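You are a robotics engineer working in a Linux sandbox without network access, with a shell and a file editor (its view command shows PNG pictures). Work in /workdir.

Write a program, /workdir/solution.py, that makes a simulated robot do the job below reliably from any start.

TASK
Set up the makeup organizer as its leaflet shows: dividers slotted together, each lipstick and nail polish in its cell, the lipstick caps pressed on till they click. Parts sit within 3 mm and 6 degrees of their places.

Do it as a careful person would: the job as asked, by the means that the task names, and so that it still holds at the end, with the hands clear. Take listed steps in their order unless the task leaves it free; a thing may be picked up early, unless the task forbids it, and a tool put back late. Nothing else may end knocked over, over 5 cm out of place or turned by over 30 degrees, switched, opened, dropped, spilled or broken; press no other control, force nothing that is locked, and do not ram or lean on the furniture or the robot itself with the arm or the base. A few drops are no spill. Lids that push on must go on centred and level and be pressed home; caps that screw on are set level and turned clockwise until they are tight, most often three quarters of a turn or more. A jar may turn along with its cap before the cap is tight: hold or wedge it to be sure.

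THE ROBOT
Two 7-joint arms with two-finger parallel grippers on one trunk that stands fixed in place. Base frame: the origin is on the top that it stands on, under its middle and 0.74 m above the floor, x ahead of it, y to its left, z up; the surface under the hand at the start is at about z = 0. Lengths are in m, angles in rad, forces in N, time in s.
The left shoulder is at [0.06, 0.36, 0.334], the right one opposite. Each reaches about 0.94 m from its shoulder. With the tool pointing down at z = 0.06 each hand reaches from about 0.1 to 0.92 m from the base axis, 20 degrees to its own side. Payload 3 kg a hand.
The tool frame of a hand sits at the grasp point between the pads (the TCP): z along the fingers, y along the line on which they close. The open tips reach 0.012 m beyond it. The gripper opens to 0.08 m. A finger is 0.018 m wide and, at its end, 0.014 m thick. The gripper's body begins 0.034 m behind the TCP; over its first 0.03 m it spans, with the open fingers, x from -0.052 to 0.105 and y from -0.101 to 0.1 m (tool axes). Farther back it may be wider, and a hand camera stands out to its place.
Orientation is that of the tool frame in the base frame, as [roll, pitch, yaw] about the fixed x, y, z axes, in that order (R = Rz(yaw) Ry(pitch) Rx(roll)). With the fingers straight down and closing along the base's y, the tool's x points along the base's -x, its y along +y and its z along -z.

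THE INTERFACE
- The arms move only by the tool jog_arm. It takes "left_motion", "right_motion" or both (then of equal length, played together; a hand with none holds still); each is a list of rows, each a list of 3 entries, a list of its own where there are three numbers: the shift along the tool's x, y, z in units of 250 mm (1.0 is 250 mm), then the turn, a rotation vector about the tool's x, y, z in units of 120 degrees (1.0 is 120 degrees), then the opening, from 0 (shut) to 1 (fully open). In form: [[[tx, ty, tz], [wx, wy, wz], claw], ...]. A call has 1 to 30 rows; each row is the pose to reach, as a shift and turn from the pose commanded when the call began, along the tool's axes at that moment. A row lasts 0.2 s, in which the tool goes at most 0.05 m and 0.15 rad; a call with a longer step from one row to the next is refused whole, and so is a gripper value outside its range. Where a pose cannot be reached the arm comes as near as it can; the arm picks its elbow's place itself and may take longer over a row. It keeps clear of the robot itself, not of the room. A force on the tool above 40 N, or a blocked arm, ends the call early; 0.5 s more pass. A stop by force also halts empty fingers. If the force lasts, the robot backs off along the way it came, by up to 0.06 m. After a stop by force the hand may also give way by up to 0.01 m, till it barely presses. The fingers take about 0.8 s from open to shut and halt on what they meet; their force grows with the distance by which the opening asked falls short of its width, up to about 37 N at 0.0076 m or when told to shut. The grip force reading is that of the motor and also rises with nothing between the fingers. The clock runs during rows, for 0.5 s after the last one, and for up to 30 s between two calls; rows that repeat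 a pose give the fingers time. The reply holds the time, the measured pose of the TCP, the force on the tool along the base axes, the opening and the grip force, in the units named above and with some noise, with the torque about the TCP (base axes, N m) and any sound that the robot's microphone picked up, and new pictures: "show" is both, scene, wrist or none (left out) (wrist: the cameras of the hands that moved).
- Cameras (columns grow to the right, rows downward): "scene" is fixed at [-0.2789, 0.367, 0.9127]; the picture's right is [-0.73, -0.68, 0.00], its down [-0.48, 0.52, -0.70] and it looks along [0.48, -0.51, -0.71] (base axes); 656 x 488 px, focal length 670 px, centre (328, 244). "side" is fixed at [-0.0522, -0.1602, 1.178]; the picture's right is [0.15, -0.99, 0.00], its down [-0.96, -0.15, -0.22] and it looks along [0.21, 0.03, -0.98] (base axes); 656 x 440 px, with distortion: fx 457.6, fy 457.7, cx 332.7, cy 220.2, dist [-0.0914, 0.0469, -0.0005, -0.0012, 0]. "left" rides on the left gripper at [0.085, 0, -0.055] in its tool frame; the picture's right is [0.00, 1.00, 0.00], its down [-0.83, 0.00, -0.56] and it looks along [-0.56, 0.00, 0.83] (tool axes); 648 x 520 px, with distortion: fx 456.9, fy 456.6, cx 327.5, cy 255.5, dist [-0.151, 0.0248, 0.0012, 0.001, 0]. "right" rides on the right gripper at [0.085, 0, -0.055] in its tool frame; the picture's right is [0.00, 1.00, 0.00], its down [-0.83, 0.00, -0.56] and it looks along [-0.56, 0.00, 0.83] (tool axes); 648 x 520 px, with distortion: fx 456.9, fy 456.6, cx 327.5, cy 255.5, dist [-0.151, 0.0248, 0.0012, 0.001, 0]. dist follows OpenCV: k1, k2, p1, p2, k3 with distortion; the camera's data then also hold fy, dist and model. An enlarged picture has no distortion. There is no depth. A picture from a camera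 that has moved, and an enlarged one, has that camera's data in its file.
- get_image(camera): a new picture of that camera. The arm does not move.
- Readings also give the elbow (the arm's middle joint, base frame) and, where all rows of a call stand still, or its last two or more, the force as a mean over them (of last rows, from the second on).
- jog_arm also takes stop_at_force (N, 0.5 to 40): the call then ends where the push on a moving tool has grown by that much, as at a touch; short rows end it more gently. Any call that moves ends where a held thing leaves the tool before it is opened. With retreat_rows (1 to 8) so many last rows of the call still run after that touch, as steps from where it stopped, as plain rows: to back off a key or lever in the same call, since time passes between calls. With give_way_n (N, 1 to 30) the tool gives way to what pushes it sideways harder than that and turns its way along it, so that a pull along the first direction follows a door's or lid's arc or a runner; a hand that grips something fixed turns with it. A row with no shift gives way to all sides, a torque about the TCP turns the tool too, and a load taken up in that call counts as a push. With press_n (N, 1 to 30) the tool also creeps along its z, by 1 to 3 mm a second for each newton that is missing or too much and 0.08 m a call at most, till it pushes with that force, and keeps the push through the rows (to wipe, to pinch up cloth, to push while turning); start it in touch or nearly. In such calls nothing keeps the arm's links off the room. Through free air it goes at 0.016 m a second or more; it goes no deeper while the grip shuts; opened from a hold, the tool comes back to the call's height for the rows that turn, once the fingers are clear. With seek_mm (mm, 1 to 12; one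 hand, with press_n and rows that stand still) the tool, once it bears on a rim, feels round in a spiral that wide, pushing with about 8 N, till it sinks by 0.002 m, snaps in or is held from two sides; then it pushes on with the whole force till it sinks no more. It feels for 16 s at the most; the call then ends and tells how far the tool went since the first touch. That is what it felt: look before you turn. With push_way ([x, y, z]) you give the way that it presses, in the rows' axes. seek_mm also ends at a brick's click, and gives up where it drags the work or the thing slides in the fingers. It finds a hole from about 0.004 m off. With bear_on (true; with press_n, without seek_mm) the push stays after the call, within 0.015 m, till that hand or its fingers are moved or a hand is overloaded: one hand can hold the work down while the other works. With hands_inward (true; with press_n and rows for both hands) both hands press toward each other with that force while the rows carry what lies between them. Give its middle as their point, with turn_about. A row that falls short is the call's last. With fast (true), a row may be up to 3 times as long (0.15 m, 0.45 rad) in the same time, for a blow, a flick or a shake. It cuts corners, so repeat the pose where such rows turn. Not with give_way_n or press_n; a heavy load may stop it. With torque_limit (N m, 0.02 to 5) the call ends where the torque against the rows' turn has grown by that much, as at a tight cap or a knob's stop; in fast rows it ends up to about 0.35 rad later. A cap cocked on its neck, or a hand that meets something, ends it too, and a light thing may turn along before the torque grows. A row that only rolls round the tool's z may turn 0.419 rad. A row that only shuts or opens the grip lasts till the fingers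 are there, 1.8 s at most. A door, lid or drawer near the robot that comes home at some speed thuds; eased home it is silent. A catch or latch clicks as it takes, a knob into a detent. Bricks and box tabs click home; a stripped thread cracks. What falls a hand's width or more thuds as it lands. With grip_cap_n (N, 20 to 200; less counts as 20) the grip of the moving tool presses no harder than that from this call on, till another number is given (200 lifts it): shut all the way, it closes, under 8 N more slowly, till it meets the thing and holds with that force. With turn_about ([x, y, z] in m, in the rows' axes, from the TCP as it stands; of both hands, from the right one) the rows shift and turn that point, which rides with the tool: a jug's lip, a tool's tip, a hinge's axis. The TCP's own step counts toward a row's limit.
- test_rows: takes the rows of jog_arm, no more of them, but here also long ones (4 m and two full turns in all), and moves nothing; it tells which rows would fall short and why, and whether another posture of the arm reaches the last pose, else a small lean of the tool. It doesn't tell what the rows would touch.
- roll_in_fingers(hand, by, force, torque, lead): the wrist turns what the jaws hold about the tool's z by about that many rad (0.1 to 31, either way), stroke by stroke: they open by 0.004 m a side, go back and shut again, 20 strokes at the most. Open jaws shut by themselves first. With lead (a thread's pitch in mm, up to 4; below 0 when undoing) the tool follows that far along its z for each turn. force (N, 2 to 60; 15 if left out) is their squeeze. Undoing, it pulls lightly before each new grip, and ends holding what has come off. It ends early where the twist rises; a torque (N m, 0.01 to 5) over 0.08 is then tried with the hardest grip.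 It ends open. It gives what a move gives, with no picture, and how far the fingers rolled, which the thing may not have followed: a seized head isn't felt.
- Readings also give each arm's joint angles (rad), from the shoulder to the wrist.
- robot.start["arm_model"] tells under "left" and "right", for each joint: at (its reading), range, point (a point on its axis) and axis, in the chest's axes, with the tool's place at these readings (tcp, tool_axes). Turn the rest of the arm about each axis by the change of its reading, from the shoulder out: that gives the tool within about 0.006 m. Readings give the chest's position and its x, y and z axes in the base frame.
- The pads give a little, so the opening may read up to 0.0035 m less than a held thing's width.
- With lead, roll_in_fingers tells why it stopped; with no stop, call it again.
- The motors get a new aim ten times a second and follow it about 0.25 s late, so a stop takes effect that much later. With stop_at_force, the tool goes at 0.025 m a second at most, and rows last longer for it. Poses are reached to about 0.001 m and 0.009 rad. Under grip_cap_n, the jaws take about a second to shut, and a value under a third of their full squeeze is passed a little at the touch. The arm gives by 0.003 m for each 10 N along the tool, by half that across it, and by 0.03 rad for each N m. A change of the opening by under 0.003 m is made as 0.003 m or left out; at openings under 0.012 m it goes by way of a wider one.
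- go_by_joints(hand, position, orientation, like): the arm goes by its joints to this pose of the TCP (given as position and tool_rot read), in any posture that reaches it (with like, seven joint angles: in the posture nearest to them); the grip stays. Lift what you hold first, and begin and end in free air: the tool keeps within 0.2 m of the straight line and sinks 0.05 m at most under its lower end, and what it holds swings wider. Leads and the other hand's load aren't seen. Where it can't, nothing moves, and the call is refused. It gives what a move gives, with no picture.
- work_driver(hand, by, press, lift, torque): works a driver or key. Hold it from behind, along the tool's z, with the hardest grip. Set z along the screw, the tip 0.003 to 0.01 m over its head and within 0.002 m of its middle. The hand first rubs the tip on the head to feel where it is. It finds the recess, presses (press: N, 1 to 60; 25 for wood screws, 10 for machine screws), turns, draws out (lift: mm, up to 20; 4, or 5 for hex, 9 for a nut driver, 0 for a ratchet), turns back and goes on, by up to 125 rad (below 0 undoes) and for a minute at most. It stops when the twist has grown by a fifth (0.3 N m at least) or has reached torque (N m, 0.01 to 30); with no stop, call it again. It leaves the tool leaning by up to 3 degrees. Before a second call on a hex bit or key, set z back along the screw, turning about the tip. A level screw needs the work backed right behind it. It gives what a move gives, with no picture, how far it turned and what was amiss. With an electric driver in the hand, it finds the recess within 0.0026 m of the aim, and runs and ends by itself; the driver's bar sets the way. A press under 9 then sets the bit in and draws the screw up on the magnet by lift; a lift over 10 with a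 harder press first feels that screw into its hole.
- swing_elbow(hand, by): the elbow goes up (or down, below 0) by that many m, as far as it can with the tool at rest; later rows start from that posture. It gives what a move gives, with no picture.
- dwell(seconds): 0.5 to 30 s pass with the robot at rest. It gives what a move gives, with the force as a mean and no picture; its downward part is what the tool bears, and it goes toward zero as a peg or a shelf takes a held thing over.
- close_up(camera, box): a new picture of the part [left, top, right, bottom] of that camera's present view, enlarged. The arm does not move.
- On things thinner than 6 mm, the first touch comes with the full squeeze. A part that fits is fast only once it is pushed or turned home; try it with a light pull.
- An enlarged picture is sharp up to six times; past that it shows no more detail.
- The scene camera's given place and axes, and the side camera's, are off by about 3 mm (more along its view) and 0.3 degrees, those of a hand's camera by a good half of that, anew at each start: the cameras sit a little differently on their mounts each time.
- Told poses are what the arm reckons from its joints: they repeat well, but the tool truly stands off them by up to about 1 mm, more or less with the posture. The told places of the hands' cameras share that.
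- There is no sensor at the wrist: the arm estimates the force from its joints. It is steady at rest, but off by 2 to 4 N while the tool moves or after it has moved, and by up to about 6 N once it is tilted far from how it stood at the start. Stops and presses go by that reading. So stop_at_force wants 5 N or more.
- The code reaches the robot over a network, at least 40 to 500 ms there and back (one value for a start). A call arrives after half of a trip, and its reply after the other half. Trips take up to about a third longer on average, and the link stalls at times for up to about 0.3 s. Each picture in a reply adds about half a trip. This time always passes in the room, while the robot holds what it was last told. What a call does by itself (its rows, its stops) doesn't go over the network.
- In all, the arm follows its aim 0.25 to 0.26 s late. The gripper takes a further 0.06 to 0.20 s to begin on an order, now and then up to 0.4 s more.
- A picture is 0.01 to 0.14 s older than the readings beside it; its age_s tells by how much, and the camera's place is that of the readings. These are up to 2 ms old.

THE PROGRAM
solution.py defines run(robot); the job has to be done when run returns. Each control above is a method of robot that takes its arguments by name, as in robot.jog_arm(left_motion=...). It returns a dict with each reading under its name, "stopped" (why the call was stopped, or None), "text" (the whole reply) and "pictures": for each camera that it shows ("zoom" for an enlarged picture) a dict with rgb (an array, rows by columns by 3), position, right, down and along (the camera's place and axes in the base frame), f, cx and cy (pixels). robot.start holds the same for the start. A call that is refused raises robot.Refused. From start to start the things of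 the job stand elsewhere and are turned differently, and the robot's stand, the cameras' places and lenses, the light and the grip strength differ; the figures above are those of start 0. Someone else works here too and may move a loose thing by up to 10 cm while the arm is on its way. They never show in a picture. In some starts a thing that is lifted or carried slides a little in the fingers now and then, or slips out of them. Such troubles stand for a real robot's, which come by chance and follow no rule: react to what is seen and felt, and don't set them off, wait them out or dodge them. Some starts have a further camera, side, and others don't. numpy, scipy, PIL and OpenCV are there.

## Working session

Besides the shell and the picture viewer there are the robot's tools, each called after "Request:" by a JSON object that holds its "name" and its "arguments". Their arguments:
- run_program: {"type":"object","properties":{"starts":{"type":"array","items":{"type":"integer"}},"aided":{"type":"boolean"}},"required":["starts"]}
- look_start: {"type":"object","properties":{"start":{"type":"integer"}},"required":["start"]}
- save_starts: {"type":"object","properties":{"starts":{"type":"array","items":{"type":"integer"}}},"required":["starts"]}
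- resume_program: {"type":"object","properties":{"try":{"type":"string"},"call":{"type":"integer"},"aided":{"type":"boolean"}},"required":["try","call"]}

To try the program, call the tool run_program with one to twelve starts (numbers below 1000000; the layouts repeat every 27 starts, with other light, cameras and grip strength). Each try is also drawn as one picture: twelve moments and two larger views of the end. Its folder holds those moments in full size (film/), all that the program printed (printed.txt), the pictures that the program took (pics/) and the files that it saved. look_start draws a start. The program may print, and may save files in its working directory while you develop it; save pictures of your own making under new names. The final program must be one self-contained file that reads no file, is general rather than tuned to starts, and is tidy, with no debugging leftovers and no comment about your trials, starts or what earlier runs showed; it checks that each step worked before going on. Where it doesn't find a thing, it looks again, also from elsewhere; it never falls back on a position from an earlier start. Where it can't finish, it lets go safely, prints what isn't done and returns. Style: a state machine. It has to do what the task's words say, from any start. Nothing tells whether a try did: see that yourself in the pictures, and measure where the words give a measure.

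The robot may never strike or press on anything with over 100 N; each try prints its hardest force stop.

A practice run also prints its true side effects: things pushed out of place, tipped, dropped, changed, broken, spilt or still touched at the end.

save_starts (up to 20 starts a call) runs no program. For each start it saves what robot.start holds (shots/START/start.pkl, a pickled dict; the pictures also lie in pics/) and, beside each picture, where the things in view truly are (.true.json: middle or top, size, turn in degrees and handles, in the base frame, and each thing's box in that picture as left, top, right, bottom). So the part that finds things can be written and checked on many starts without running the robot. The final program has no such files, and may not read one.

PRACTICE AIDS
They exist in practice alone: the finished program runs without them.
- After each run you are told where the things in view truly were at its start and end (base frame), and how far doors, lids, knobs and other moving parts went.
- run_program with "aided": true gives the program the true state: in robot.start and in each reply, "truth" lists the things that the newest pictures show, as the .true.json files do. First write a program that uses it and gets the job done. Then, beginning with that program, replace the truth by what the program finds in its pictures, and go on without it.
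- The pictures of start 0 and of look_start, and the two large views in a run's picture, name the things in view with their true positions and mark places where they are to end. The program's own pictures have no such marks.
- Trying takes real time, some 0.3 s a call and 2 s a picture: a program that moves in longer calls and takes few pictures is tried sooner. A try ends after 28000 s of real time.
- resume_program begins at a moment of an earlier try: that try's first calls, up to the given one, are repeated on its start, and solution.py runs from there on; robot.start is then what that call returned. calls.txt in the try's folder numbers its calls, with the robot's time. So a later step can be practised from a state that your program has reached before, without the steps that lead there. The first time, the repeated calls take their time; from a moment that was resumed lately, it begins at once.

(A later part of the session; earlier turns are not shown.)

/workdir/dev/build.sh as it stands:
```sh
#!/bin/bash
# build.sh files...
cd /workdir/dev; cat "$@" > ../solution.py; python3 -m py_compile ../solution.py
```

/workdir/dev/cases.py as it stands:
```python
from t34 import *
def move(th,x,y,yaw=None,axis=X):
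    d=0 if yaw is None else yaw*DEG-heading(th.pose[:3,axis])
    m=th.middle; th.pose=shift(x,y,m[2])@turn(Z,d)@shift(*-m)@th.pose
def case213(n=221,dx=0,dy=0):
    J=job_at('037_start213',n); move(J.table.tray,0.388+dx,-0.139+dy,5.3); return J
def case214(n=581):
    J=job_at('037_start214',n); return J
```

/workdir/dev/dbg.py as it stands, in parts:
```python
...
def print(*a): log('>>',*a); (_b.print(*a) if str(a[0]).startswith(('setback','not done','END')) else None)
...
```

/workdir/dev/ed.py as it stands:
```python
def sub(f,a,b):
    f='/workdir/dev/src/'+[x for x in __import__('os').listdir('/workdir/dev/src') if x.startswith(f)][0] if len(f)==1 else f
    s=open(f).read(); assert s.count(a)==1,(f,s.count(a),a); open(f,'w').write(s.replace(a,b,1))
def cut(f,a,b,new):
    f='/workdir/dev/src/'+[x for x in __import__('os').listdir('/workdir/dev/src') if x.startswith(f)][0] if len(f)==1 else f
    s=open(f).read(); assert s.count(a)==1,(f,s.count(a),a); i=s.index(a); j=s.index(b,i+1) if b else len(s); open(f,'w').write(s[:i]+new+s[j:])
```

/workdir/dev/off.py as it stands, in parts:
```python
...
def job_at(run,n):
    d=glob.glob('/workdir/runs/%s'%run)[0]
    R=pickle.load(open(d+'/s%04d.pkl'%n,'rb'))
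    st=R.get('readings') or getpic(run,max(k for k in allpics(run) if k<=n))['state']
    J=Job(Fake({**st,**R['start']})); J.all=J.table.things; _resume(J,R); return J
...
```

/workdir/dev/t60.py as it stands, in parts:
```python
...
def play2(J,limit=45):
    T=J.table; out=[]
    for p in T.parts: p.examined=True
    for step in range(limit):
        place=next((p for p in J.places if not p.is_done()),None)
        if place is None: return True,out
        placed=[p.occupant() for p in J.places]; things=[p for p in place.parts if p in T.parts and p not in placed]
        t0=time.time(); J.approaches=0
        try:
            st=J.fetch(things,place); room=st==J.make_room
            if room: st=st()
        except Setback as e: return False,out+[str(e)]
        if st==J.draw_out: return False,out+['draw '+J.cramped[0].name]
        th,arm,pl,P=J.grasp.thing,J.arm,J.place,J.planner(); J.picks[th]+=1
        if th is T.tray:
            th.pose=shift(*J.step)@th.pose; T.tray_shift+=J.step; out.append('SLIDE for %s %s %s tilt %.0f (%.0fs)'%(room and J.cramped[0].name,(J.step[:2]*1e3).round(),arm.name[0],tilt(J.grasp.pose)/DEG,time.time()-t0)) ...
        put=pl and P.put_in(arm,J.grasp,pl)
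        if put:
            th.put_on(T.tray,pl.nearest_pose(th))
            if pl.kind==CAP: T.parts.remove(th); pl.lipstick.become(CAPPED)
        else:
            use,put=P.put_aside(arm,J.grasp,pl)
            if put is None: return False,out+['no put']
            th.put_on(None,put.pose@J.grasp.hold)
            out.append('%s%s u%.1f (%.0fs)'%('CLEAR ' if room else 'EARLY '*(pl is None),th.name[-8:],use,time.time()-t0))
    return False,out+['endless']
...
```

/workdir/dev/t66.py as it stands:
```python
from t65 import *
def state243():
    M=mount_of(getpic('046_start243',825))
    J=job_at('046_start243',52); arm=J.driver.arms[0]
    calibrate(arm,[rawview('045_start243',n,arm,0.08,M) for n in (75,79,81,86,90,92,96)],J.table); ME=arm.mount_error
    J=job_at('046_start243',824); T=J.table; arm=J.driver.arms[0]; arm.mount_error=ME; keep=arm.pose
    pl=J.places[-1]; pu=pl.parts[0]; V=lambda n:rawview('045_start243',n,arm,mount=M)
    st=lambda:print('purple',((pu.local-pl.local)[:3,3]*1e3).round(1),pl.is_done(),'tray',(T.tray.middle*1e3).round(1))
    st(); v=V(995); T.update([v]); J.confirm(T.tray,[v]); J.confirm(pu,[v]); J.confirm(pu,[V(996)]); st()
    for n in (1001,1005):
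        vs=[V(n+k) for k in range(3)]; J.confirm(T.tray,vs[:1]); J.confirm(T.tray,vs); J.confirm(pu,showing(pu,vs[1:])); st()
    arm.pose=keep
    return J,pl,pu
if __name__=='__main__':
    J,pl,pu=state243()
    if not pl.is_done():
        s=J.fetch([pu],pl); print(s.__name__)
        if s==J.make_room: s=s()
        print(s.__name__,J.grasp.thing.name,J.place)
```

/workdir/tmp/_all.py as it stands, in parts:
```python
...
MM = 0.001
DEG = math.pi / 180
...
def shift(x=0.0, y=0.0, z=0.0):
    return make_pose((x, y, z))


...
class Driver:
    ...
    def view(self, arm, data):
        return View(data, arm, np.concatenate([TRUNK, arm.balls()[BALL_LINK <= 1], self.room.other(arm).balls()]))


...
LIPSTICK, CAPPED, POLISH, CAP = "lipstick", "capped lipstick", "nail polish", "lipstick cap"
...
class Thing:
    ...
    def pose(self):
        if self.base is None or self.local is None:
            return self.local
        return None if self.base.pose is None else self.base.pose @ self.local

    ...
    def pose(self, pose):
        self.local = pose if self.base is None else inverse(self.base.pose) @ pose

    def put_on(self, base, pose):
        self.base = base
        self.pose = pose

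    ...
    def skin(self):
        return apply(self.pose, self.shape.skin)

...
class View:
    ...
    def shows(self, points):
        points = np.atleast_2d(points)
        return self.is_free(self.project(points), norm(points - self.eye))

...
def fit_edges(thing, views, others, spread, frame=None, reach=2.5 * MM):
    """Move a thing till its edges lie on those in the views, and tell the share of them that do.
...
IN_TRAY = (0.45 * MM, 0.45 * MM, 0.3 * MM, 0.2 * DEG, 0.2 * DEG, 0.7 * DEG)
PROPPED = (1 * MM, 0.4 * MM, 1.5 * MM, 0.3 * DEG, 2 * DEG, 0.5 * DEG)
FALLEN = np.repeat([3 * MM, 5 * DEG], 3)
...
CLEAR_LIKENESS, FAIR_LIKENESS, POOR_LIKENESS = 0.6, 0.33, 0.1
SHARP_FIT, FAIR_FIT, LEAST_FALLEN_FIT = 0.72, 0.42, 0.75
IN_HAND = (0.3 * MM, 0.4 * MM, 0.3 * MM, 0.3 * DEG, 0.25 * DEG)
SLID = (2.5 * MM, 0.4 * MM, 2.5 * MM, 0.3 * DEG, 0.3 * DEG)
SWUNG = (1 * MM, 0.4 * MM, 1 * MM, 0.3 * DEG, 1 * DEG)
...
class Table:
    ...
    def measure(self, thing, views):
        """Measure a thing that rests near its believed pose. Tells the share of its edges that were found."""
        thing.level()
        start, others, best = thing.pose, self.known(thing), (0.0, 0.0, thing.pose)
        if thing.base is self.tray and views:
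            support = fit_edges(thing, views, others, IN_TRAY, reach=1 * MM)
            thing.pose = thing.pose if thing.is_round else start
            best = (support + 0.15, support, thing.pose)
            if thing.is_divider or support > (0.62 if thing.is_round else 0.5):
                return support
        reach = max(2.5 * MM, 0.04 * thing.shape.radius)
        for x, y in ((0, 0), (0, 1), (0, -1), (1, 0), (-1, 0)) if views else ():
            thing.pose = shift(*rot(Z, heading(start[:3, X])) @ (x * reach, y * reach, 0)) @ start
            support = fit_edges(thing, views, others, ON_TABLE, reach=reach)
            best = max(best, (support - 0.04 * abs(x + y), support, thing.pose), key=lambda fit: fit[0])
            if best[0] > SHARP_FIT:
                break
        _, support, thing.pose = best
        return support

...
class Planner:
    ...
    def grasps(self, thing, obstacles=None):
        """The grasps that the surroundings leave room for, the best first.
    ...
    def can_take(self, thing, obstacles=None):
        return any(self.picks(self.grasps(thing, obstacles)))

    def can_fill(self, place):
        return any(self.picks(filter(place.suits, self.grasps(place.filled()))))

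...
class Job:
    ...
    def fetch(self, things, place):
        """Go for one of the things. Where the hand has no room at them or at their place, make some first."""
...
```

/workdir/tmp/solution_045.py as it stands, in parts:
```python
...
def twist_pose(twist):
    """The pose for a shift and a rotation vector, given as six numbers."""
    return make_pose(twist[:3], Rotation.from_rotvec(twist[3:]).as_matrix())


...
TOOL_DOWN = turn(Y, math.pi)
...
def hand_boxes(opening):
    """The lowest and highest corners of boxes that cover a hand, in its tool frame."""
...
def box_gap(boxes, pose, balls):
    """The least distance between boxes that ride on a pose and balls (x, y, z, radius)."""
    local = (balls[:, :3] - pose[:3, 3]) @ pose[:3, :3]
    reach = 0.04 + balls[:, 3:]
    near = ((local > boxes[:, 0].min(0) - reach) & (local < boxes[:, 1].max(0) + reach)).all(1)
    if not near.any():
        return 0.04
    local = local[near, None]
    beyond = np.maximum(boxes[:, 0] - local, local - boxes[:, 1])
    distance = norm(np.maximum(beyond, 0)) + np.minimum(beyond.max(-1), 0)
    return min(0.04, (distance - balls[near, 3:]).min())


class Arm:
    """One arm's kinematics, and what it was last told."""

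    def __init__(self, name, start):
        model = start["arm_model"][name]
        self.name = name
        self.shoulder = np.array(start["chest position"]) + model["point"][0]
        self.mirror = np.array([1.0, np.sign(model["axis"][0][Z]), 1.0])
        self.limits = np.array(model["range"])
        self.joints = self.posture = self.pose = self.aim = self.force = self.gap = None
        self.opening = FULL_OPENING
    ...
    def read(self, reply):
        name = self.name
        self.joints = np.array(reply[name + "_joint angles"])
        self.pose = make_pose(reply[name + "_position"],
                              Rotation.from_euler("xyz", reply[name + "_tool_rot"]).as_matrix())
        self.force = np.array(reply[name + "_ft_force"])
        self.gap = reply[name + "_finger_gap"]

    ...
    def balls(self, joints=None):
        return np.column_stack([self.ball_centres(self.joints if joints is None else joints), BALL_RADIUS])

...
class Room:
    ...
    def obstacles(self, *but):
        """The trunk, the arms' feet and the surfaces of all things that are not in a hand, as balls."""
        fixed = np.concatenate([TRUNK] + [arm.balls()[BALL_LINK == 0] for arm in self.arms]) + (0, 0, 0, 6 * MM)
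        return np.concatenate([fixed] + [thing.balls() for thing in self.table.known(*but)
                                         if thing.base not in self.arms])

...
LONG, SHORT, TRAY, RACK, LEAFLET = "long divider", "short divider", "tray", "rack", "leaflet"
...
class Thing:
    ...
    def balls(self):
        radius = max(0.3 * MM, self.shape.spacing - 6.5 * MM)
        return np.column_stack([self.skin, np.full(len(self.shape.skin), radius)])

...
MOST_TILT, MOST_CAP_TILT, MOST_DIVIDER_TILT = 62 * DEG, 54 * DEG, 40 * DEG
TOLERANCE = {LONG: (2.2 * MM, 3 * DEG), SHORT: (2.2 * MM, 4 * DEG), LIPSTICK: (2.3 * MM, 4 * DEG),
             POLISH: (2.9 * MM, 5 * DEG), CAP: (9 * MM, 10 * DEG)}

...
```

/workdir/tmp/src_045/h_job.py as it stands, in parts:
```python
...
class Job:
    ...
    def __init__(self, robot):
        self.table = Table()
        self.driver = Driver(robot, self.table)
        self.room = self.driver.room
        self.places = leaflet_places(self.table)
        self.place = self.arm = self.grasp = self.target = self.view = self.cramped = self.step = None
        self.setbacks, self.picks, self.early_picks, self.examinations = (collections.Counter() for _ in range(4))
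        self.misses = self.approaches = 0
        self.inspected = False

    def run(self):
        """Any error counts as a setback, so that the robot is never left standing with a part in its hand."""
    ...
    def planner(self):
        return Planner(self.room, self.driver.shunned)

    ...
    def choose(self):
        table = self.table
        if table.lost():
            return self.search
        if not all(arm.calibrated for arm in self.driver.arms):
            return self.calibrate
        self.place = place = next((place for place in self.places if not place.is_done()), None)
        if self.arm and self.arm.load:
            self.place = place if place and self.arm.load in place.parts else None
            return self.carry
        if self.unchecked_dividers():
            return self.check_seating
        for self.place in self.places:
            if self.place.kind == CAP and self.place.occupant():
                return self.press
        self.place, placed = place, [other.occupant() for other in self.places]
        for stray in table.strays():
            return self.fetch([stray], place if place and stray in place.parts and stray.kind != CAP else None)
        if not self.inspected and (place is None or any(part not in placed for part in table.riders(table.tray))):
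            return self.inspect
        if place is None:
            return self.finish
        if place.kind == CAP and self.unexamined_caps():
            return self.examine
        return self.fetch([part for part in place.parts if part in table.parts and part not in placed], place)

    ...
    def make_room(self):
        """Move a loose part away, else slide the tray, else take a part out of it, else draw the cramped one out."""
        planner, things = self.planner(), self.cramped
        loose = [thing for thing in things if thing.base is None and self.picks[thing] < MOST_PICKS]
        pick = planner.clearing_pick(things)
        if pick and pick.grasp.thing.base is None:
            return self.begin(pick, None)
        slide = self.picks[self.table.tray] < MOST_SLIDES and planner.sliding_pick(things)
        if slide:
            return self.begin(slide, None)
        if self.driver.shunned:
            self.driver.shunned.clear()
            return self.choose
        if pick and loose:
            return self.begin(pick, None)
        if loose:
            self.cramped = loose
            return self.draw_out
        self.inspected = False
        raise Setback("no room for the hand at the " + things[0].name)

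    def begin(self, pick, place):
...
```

```bash
cd /workdir/dev; cat > /tmp/e.py <<'E'
from ed import *
sub('f','''PROPPED = (''','''UNMOVED = (1 * MM, 1 * MM, 0.6 * MM, 0.2 * DEG, 0.2 * DEG, 0.6 * DEG)
PROPPED = (''')
sub('f','''SHARP_FIT, FAIR_FIT, LEAST_FALLEN_FIT = 0.72, 0.42, 0.75
''','''SHARP_FIT, FAIR_FIT, LEAST_FALLEN_FIT = 0.72, 0.42, 0.75
FULL_VIEW = 0.7
''')
sub('f','''        """Measure a thing that rests near its believed pose. Tells the share of its edges that were found."""
''','''        """Measure a thing that rests near its believed pose. Tells the share of its edges that were found.

        The tray's edges look alike, so the less of it is in view, the better a fit has to be to shift it far.
        """
''')
sub('f','''        reach = max(2.5 * MM, 0.04 * thing.shape.radius)
''','''        if thing is self.tray and views:
            unseen = FULL_VIEW - np.any([view.shows(thing.skin[::7]) for view in views], 0).mean()
            if unseen > 0:
                support = fit_edges(thing, views, others, UNMOVED, reach=1.5 * MM)
                best = (support + unseen, support, thing.pose)
        reach = max(2.5 * MM, 0.04 * thing.shape.radius)
''')
E
./py /tmp/e.py; export OMP_NUM_THREADS=1; ./py t67.py b; ./py t66.py
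cat > /tmp/a.py <<'E'
from t60 import *
import cProfile,pstats
J=job_at('046_start243',824); pl=J.places[-1]; pu=pl.parts[0]; pu.local=shift(-.001,.0028)@pl.local; J.table.tray.pose=shift(0,0.0002)@J.table.tray.pose
pr=cProfile.Profile(); pr.enable(); s=J.fetch([pu],pl); print(s.__name__)
if s==J.make_room: s=s()
pr.disable(); print(J.grasp.thing.name); pstats.Stats(pr).sort_stats('cumtime').print_stats(22)
E
./py /tmp/a.py | cut -c1-140; sed -n 169,190p src/g_plan.py
```

```text
681
share 0.0 n=41 sights 0.00 before med 0.7 max 1.6 >2:0 | tight med 1.0 max 1.8 >2:0 | confirm med 1.0 max 1.8 >2:0 | low tight 14 unseen 14 lost 0
share 0.1 n=17 sights 0.03 before med 0.6 max 1.3 >2:0 | tight med 0.6 max 1.5 >2:0 | confirm med 0.6 max 1.5 >2:0 | low tight 0 unseen 0 lost 0
share 0.2 n=30 sights 0.05 before med 0.8 max 2.1 >2:1 | tight med 0.8 max 1.8 >2:0 | confirm med 0.8 max 1.8 >2:0 | low tight 0 unseen 0 lost 0
share 0.3 n=23 sights 0.06 before med 1.0 max 2.0 >2:1 | tight med 1.2 max 2.4 >2:2 | confirm med 1.2 max 2.4 >2:2 | low tight 0 unseen 0 lost 0
share 0.4 n=34 sights 0.11 before med 0.8 max 4.0 >2:3 | tight med 0.8 max 1.8 >2:0 | confirm med 0.8 max 1.8 >2:0 | low tight 0 unseen 0 lost 0
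share 0.5 n=38 sights 0.33 before med 1.2 max 2.7 >2:2 | tight med 1.2 max 2.0 >2:0 | confirm med 1.2 max 2.0 >2:0 | low tight 0 unseen 0 lost 0
share 0.6 n=109 sights 0.42 before med 0.7 max 4.4 >2:1 | tight med 0.7 max 5.4 >2:1 | confirm med 0.7 max 1.9 >2:0 | low tight 0 unseen 0 lost 0
share 0.8 n=380 sights 0.61 before med 0.7 max 4.7 >2:5 | tight med 0.6 max 5.2 >2:2 | confirm med 0.6 max 1.8 >2:0 | low tight 1 unseen 0 lost 0
purple [-0.4  0.3  0. ] True tray [ 221.5 -210.4   15.5]
purple [-0.9  2.7  0. ] True tray [ 220.4 -208.2   15.9]
purple [-1.   2.7  0. ] True tray [ 220.8 -210.5   15.7]
purple [-1.   2.7 -0. ] True tray [ 221.6 -210.2   15.9]
approach
purple nail polish
         153573 function calls (151132 primitive calls) in 5.806 seconds

   Ordered by: cumulative time
   List reduced from 212 to 22 due to restriction <22>

   ncalls  tottime  percall  cumtime  percall filename:lineno(function)
        1    0.000    0.000    5.805    5.805 /workdir/tmp/_all.py:2308(fetch)
        1    0.000    0.000    5.804    5.804 /workdir/tmp/_all.py:1916(direct_pick)
  387/242    0.000    0.000    5.626    0.023 {built-in method builtins.sorted}
       12    0.000    0.000    5.626    0.469 /workdir/tmp/_all.py:1919(<genexpr>)
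        1    0.019    0.019    5.626    5.626 /workdir/tmp/_all.py:1843(grasps)
     1060    0.190    0.000    5.272    0.005 /workdir/tmp/_all.py:311(hand_gap)
     1225    0.004    0.000    5.265    0.004 {built-in method builtins.max}
     1584    0.005    0.000    5.261    0.003 /workdir/tmp/_all.py:1864(<genexpr>)
     1610    2.171    0.001    5.227    0.003 /workdir/tmp/_all.py:170(box_gap)
    14981    2.847    0.000    2.847    0.000 {method 'reduce' of 'numpy.ufunc' objects}
     3219    0.005    0.000    1.878    0.001 {method 'max' of 'numpy.ndarray' objects}
     1941    0.011    0.000    1.038    0.001 /workdir/tmp/_all.py:90(norm)
       30    0.001    0.000    0.152    0.005 /workdir/tmp/_all.py:1810(reach)
       30    0.005    0.000    0.149    0.005 /workdir/tmp/_all.py:339(best_posture)
        2    0.000    0.000    0.140    0.070 /workdir/tmp/_all.py:1874(picks)
     1610    0.003    0.000    0.125    0.000 {method 'all' of 'numpy.ndarray' objects}
       22    0.000    0.000    0.122    0.006 /workdir/tmp/_all.py:1825(upright_reach)
       42    0.047    0.001    0.088    0.002 /workdir/tmp/_all.py:320(arm_gap)
     6106    0.007    0.000    0.042    0.000 {method 'min' of 'numpy.ndarray' objects}


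    def upright_reach(self, arm, grasp):
        fingers, foot = hand_boxes(grasp.opening)[5:7], arm.balls()[BALL_LINK == 0]
        return box_gap(fingers, above(grasp.pose, HOVER), foot) > FOOT_MARGIN and self.reach(arm, grasp.pose)

    def slanting_reach(self, arm, grasp):
        """Close to its own foot an arm has no room to rise straight up, but it can come in the way its hand leans."""
        way = UP - unit(grasp.pose[:3, Z] * (1, 1, 0))
        if tilt(grasp.pose) < 5 * DEG or norm((grasp.pose[:3, 3] - arm.shoulder)[:2]) > 0.25:
            return None
        reach = self.reach(arm, grasp.pose, way)
        if reach:
            balls = around(self.room.obstacles(grasp.thing), grasp.thing.middle)
            for pose in line_between(grasp.pose, above(grasp.pose, HOVER, way), 0.01):
                gaps = self.room.hand_gap(pose, grasp.opening, balls), grasp.thing.gap_to(pose @ grasp.hold, balls)
                if min(gaps) < 2 * MM:
                    return None
        return reach and reach._replace(cost=reach.cost + 0.5)

    def grasps(self, thing, obstacles=None):
        """The grasps that the surroundings leave room for, the best first.

        What stands on its head is taken off its middle, so that the finger tips clear the table when it is laid down.
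```

```bash
cd /workdir/dev; cat > /tmp/e.py <<'E'
from ed import *
cut('b','''    local = (balls[:, :3] - pose[:3, 3]) @ pose[:3, :3]
''','''

class Arm:''','''    local = pose[:3, :3].T @ balls[:, :3].T - (pose[:3, 3] @ pose[:3, :3])[:, None]
    low, high = boxes.transpose(1, 2, 0)[..., None]
    near = np.maximum(low.min(1) - local, local - high.max(1)).max(0) < 0.04 + balls[:, 3]
    if not near.any():
        return 0.04
    local = local.compress(near, 1)[:, None]
    beyond = np.maximum(low - local, local - high)
    distance = np.sqrt((np.maximum(beyond, 0) ** 2).sum(0)) + np.minimum(beyond.max(0), 0)
    return min(0.04, (distance - balls[near, 3]).min())
''')
sub('g','''TOLERANCE = {LONG''','''# A polish that stands in its cell has less play than the task allows, and less than a picture can tell.
TOLERANCE = {LONG''')
sub('g','POLISH: (2.9 * MM, 5 * DEG)','POLISH: (5 * MM, 5 * DEG)')
sub('h','''        self.inspected = False

    def run(self):''','''        self.inspected = self.slide_pending = False

    def run(self):''')
sub('h','''        if not self.inspected and (place is None''','''        if self.slide_pending:
            return self.make_room
        if not self.inspected and (place is None''')
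sub('h','''        planner, things = self.planner(), self.cramped
        loose =''','''        planner, things, self.slide_pending = self.planner(), self.cramped, False
        loose =''')
sub('h','''        if slide:
            return self.begin(slide, None)
''','''        if slide:
            self.slide_pending = slide.step is None
            return self.begin(slide, None)
''')
E
./py /tmp/e.py; cat > /tmp/a.py <<'E'
from t60 import *
old={}; s=open('/workdir/tmp/solution_045.py').read(); exec(s,old)
J=job_at('046_start243',824); balls=J.room.obstacles(); rng=np.random.default_rng(0); T=[0,0]; worst=0; gs=[]
for k in range(600):
    pose=shift(*J.table.tray.middle+rng.normal(0,0.06,3)+(0,0,0.06))@TOOL_DOWN@twist_pose(np.r_[0,0,0,rng.normal(0,0.6,3)]); b=hand_boxes(rng.uniform(0,0.08))[(0,5)[k%5==0]:]
    t=time.time(); a=box_gap(b,pose,balls); T[0]+=time.time()-t; t=time.time(); c=old['box_gap'](b,pose,balls); T[1]+=time.time()-t; worst=max(worst,abs(a-c)); gs.append(a)
print(len(balls),T,worst,np.percentile(gs,[0,25,50,75,100]),box_gap(b,pose,balls[:0]))
E
export OMP_NUM_THREADS=1; ./py /tmp/a.py; sed -n 186,250p src/h_job.py
```

```text
9072 [0.3874788284301758, 1.634232759475708] 9.71445146547012e-17 [-0.114 -0.029 -0.007  0.018  0.04 ] 0.04
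    # ---- one part

    def choose(self):
        table = self.table
        if table.lost():
            return self.search
        if not all(arm.calibrated for arm in self.driver.arms):
            return self.calibrate
        self.place = place = next((place for place in self.places if not place.is_done()), None)
        if self.arm and self.arm.load:
            self.place = place if place and self.arm.load in place.parts else None
            return self.carry
        if self.unchecked_dividers():
            return self.check_seating
        for self.place in self.places:
            if self.place.kind == CAP and self.place.occupant():
                return self.press
        self.place, placed = place, [other.occupant() for other in self.places]
        for stray in table.strays():
            return self.fetch([stray], place if place and stray in place.parts and stray.kind != CAP else None)
        if self.slide_pending:
            return self.make_room
        if not self.inspected and (place is None or any(part not in placed for part in table.riders(table.tray))):
            return self.inspect
        if place is None:
            return self.finish
        if place.kind == CAP and self.unexamined_caps():
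            return self.examine
        return self.fetch([part for part in place.parts if part in table.parts and part not in placed], place)

    def fetch(self, things, place):
        """Go for one of the things. Where the hand has no room at them or at their place, make some first."""
        planner = self.planner()
        pick = place and place.kind not in (LONG, SHORT) and planner.early_pick(self.places, things)
        if pick and self.early_picks[pick.grasp.thing] < MOST_EARLY_PICKS:
            self.early_picks[pick.grasp.thing] += 1
            return self.begin(pick, None)
        pick = place and planner.direct_pick(things, place)
        if not pick and place and not planner.can_fill(place):
            self.cramped = [place.filled()]
            return self.make_room
        pick, self.cramped = pick or planner.relay_pick(things, place), things
        return self.begin(pick, place) if pick else self.make_room

    def make_room(self):
        """Move a loose part away, else slide the tray, else take a part out of it, else draw the cramped one out."""
        planner, things, self.slide_pending = self.planner(), self.cramped, False
        loose = [thing for thing in things if thing.base is None and self.picks[thing] < MOST_PICKS]
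        pick = planner.clearing_pick(things)
        if pick and pick.grasp.thing.base is None:
            return self.begin(pick, None)
        slide = self.picks[self.table.tray] < MOST_SLIDES and planner.sliding_pick(things)
        if slide:
            self.slide_pending = slide.step is None
            return self.begin(slide, None)
        if self.driver.shunned:
            self.driver.shunned.clear()
            return self.choose
        if pick and loose:
            return self.begin(pick, None)
        if loose:
            self.cramped = loose
            return self.draw_out
        self.inspected = False
        raise Setback("no room for the hand at the " + things[0].name)
```

```bash
cd /workdir/dev; sed -i 's/st=J.fetch(things,place); room=st==J.make_room/st=J.make_room if J.slide_pending else J.fetch(things,place); room=st==J.make_room/' t60.py; cat > /tmp/a.py <<'E'
from t60 import *
def one(d):
    J=job_at('046_start243',824); pl=J.places[-1]; pu=pl.parts[0]; pu.put_on(None,shift(0.35,-0.4)); T=J.table; T.tray.pose=shift(*d)@T.tray.pose
    return d,play2(J)
with mp.Pool(2) as P:
    for r in P.imap(one,[(-.003,-.003),(-.01,-.01),(-.02,-.005),(0,-0.02)]): print(*r,flush=True)
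E
export OMP_NUM_THREADS=1; time ./py /tmp/a.py; cat t61.py | head -40
```

```text
(-0.003, -0.003) (True, [])
(-0.01, -0.01) (True, [])
(-0.02, -0.005) (True, [])
(0, -0.02) (True, [])
# random moves of one thing in the middle of a teleported job
from t60 import *
import os
def runs_by_layout():
    d={}
    for r in sorted(glob.glob('/workdir/runs/0[23]*_start*')):
        if os.path.exists(r+'/log.txt') and open(r+'/log.txt').readline().startswith('SURVEY') and first_state(os.path.basename(r)): d[int(r.split('start')[-1])%27]=os.path.basename(r)
    return d
def shove(J,th,rng):
    T=J.table; balls=J.room.obstacles(th,*T.riders(th))
    for _ in range(200):
        a=rng.uniform(0,2*np.pi); L=rng.uniform(0.04,0.1); m=th.middle
        pose=shift(*(m+L*np.array([np.cos(a),np.sin(a),0])))@turn(Z,rng.uniform(-0.4,0.4))@shift(*-m)@th.pose
        c=apply(pose,th.shape.middle)
        if th.gap_to(pose,balls)>0.008 and c[0]>0.13 and T.inside(apply(pose,th.shape.skin)).min()>0.04:
            th.pose=pose; return 'moved %s to %s'%(th.name,(c[:2]*1e3).round())
    return 'no move'
def trial(seed):
    rng=np.random.default_rng(seed); D=runs_by_layout(); run=D[sorted(D)[seed%len(D)]]
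    J=job_at(run,first_state(run))
    if J.table.high[0]==0.69: J.table.high[0]=J.table.leaflet.skin[:,0].max()+0.05
    t0=time.time(); note=[]; fetch=J.fetch
    plan={0 if rng.random()<0.5 else -1:'tray',int(rng.integers(4,16)):'part'}
    def hooked(things,place):
        what=plan.pop(sum(p.is_done() for p in J.places),None)
        if what: note.append(shove(J,J.table.tray if what=='tray' else things[rng.integers(len(things))],rng))
        return fetch(things,place)
    J.fetch=hooked
    try: ok,out=play2(J)
    except Exception as e: ok,out=False,['CRASH %r'%e]
    return seed,run,ok,'%.0fs'%(time.time()-t0),note,out
if __name__=='__main__':
    print(len(runs_by_layout()),'layouts',flush=True)
    with mp.Pool(2) as P:
        for r in P.imap_unordered(trial,range(int(sys.argv[1]),int(sys.argv[2]))): print(*r,flush=True)
real	0m16.364s
user	0m30.997s
sys	0m0.778s
```

```bash
cd /workdir/dev; cat > /tmp/a.py <<'E'
from t66 import *
from t60 import play2
J,pl,pu=state243(); TOLERANCE[POLISH]=(2.5*MM,5*DEG)
P=J.planner(); t=time.time(); g=P.grasps(pu); print(len(g),time.time()-t,P.can_take(pu),P.can_fill(pl))
print(play2(J))
E
export OMP_NUM_THREADS=1; time ./py /tmp/a.py
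```

```text
purple [-0.4  0.3  0. ] True tray [ 221.5 -210.4   15.5]
purple [-0.9  2.7  0. ] True tray [ 220.4 -208.2   15.9]
purple [-1.   2.7  0. ] True tray [ 220.8 -210.5   15.7]
purple [-1.   2.7 -0. ] True tray [ 221.6 -210.2   15.9]
10 0.612410306930542 False True
(True, ['CLEAR l polish u2.0 (28s)', 'CLEAR l polish u2.0 (24s)', 'CLEAR lipstick u2.0 (23s)', 'CLEAR lipstick u2.0 (22s)', 'SLIDE for purple nail polish [38. 22.] l tilt 12 (16s)'])
real	2m11.691s
user	2m8.584s
sys	0m0.095s
```

```bash
cd /workdir/dev; ./build.sh src/*.py; awk 'length>120' ../solution.py; wc ../solution.py; python3 -m pyflakes ../solution.py 2>&1 | head; cp ../solution.py ../tmp/solution_047.py; rm -rf ../tmp/src_047; cp -r src ../tmp/src_047; diff ../tmp/solution_045.py ../solution.py
```

```text
  2663  16383 136119 ../solution.py
python3.13: No module named pyflakes
172,174c172,174
<     local = (balls[:, :3] - pose[:3, 3]) @ pose[:3, :3]
<     reach = 0.04 + balls[:, 3:]
<     near = ((local > boxes[:, 0].min(0) - reach) & (local < boxes[:, 1].max(0) + reach)).all(1)
---
>     local = pose[:3, :3].T @ balls[:, :3].T - (pose[:3, 3] @ pose[:3, :3])[:, None]
>     low, high = boxes.transpose(1, 2, 0)[..., None]
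>     near = np.maximum(low.min(1) - local, local - high.max(1)).max(0) < 0.04 + balls[:, 3]
177,180c177,180
<     local = local[near, None]
<     beyond = np.maximum(boxes[:, 0] - local, local - boxes[:, 1])
<     distance = norm(np.maximum(beyond, 0)) + np.minimum(beyond.max(-1), 0)
<     return min(0.04, (distance - balls[near, 3:]).min())
---
>     local = local.compress(near, 1)[:, None]
>     beyond = np.maximum(low - local, local - high)
>     distance = np.sqrt((np.maximum(beyond, 0) ** 2).sum(0)) + np.minimum(beyond.max(0), 0)
>     return min(0.04, (distance - balls[near, 3]).min())
1320a1321
> UNMOVED = (1 * MM, 1 * MM, 0.6 * MM, 0.2 * DEG, 0.2 * DEG, 0.6 * DEG)
1326a1328
> FULL_VIEW = 0.7
1420c1422,1425
<         """Measure a thing that rests near its believed pose. Tells the share of its edges that were found."""
---
>         """Measure a thing that rests near its believed pose. Tells the share of its edges that were found.
> 
>         The tray's edges look alike, so the less of it is in view, the better a fit has to be to shift it far.
>         """
1428a1434,1438
>         if thing is self.tray and views:
>             unseen = FULL_VIEW - np.any([view.shows(thing.skin[::7]) for view in views], 0).mean()
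>             if unseen > 0:
>                 support = fit_edges(thing, views, others, UNMOVED, reach=1.5 * MM)
>                 best = (support + unseen, support, thing.pose)
1654a1665
> # A polish that stands in its cell has less play than the task allows, and less than a picture can tell.
1656c1667
<              POLISH: (2.9 * MM, 5 * DEG), CAP: (9 * MM, 10 * DEG)}
---
>              POLISH: (5 * MM, 5 * DEG), CAP: (9 * MM, 10 * DEG)}
2117c2128
<         self.inspected = False
---
>         self.inspected = self.slide_pending = False
2289a2301,2302
>         if self.slide_pending:
>             return self.make_room
2314c2327
<         planner, things = self.planner(), self.cramped
---
>         planner, things, self.slide_pending = self.planner(), self.cramped, False
2320a2334
>             self.slide_pending = slide.step is None
```

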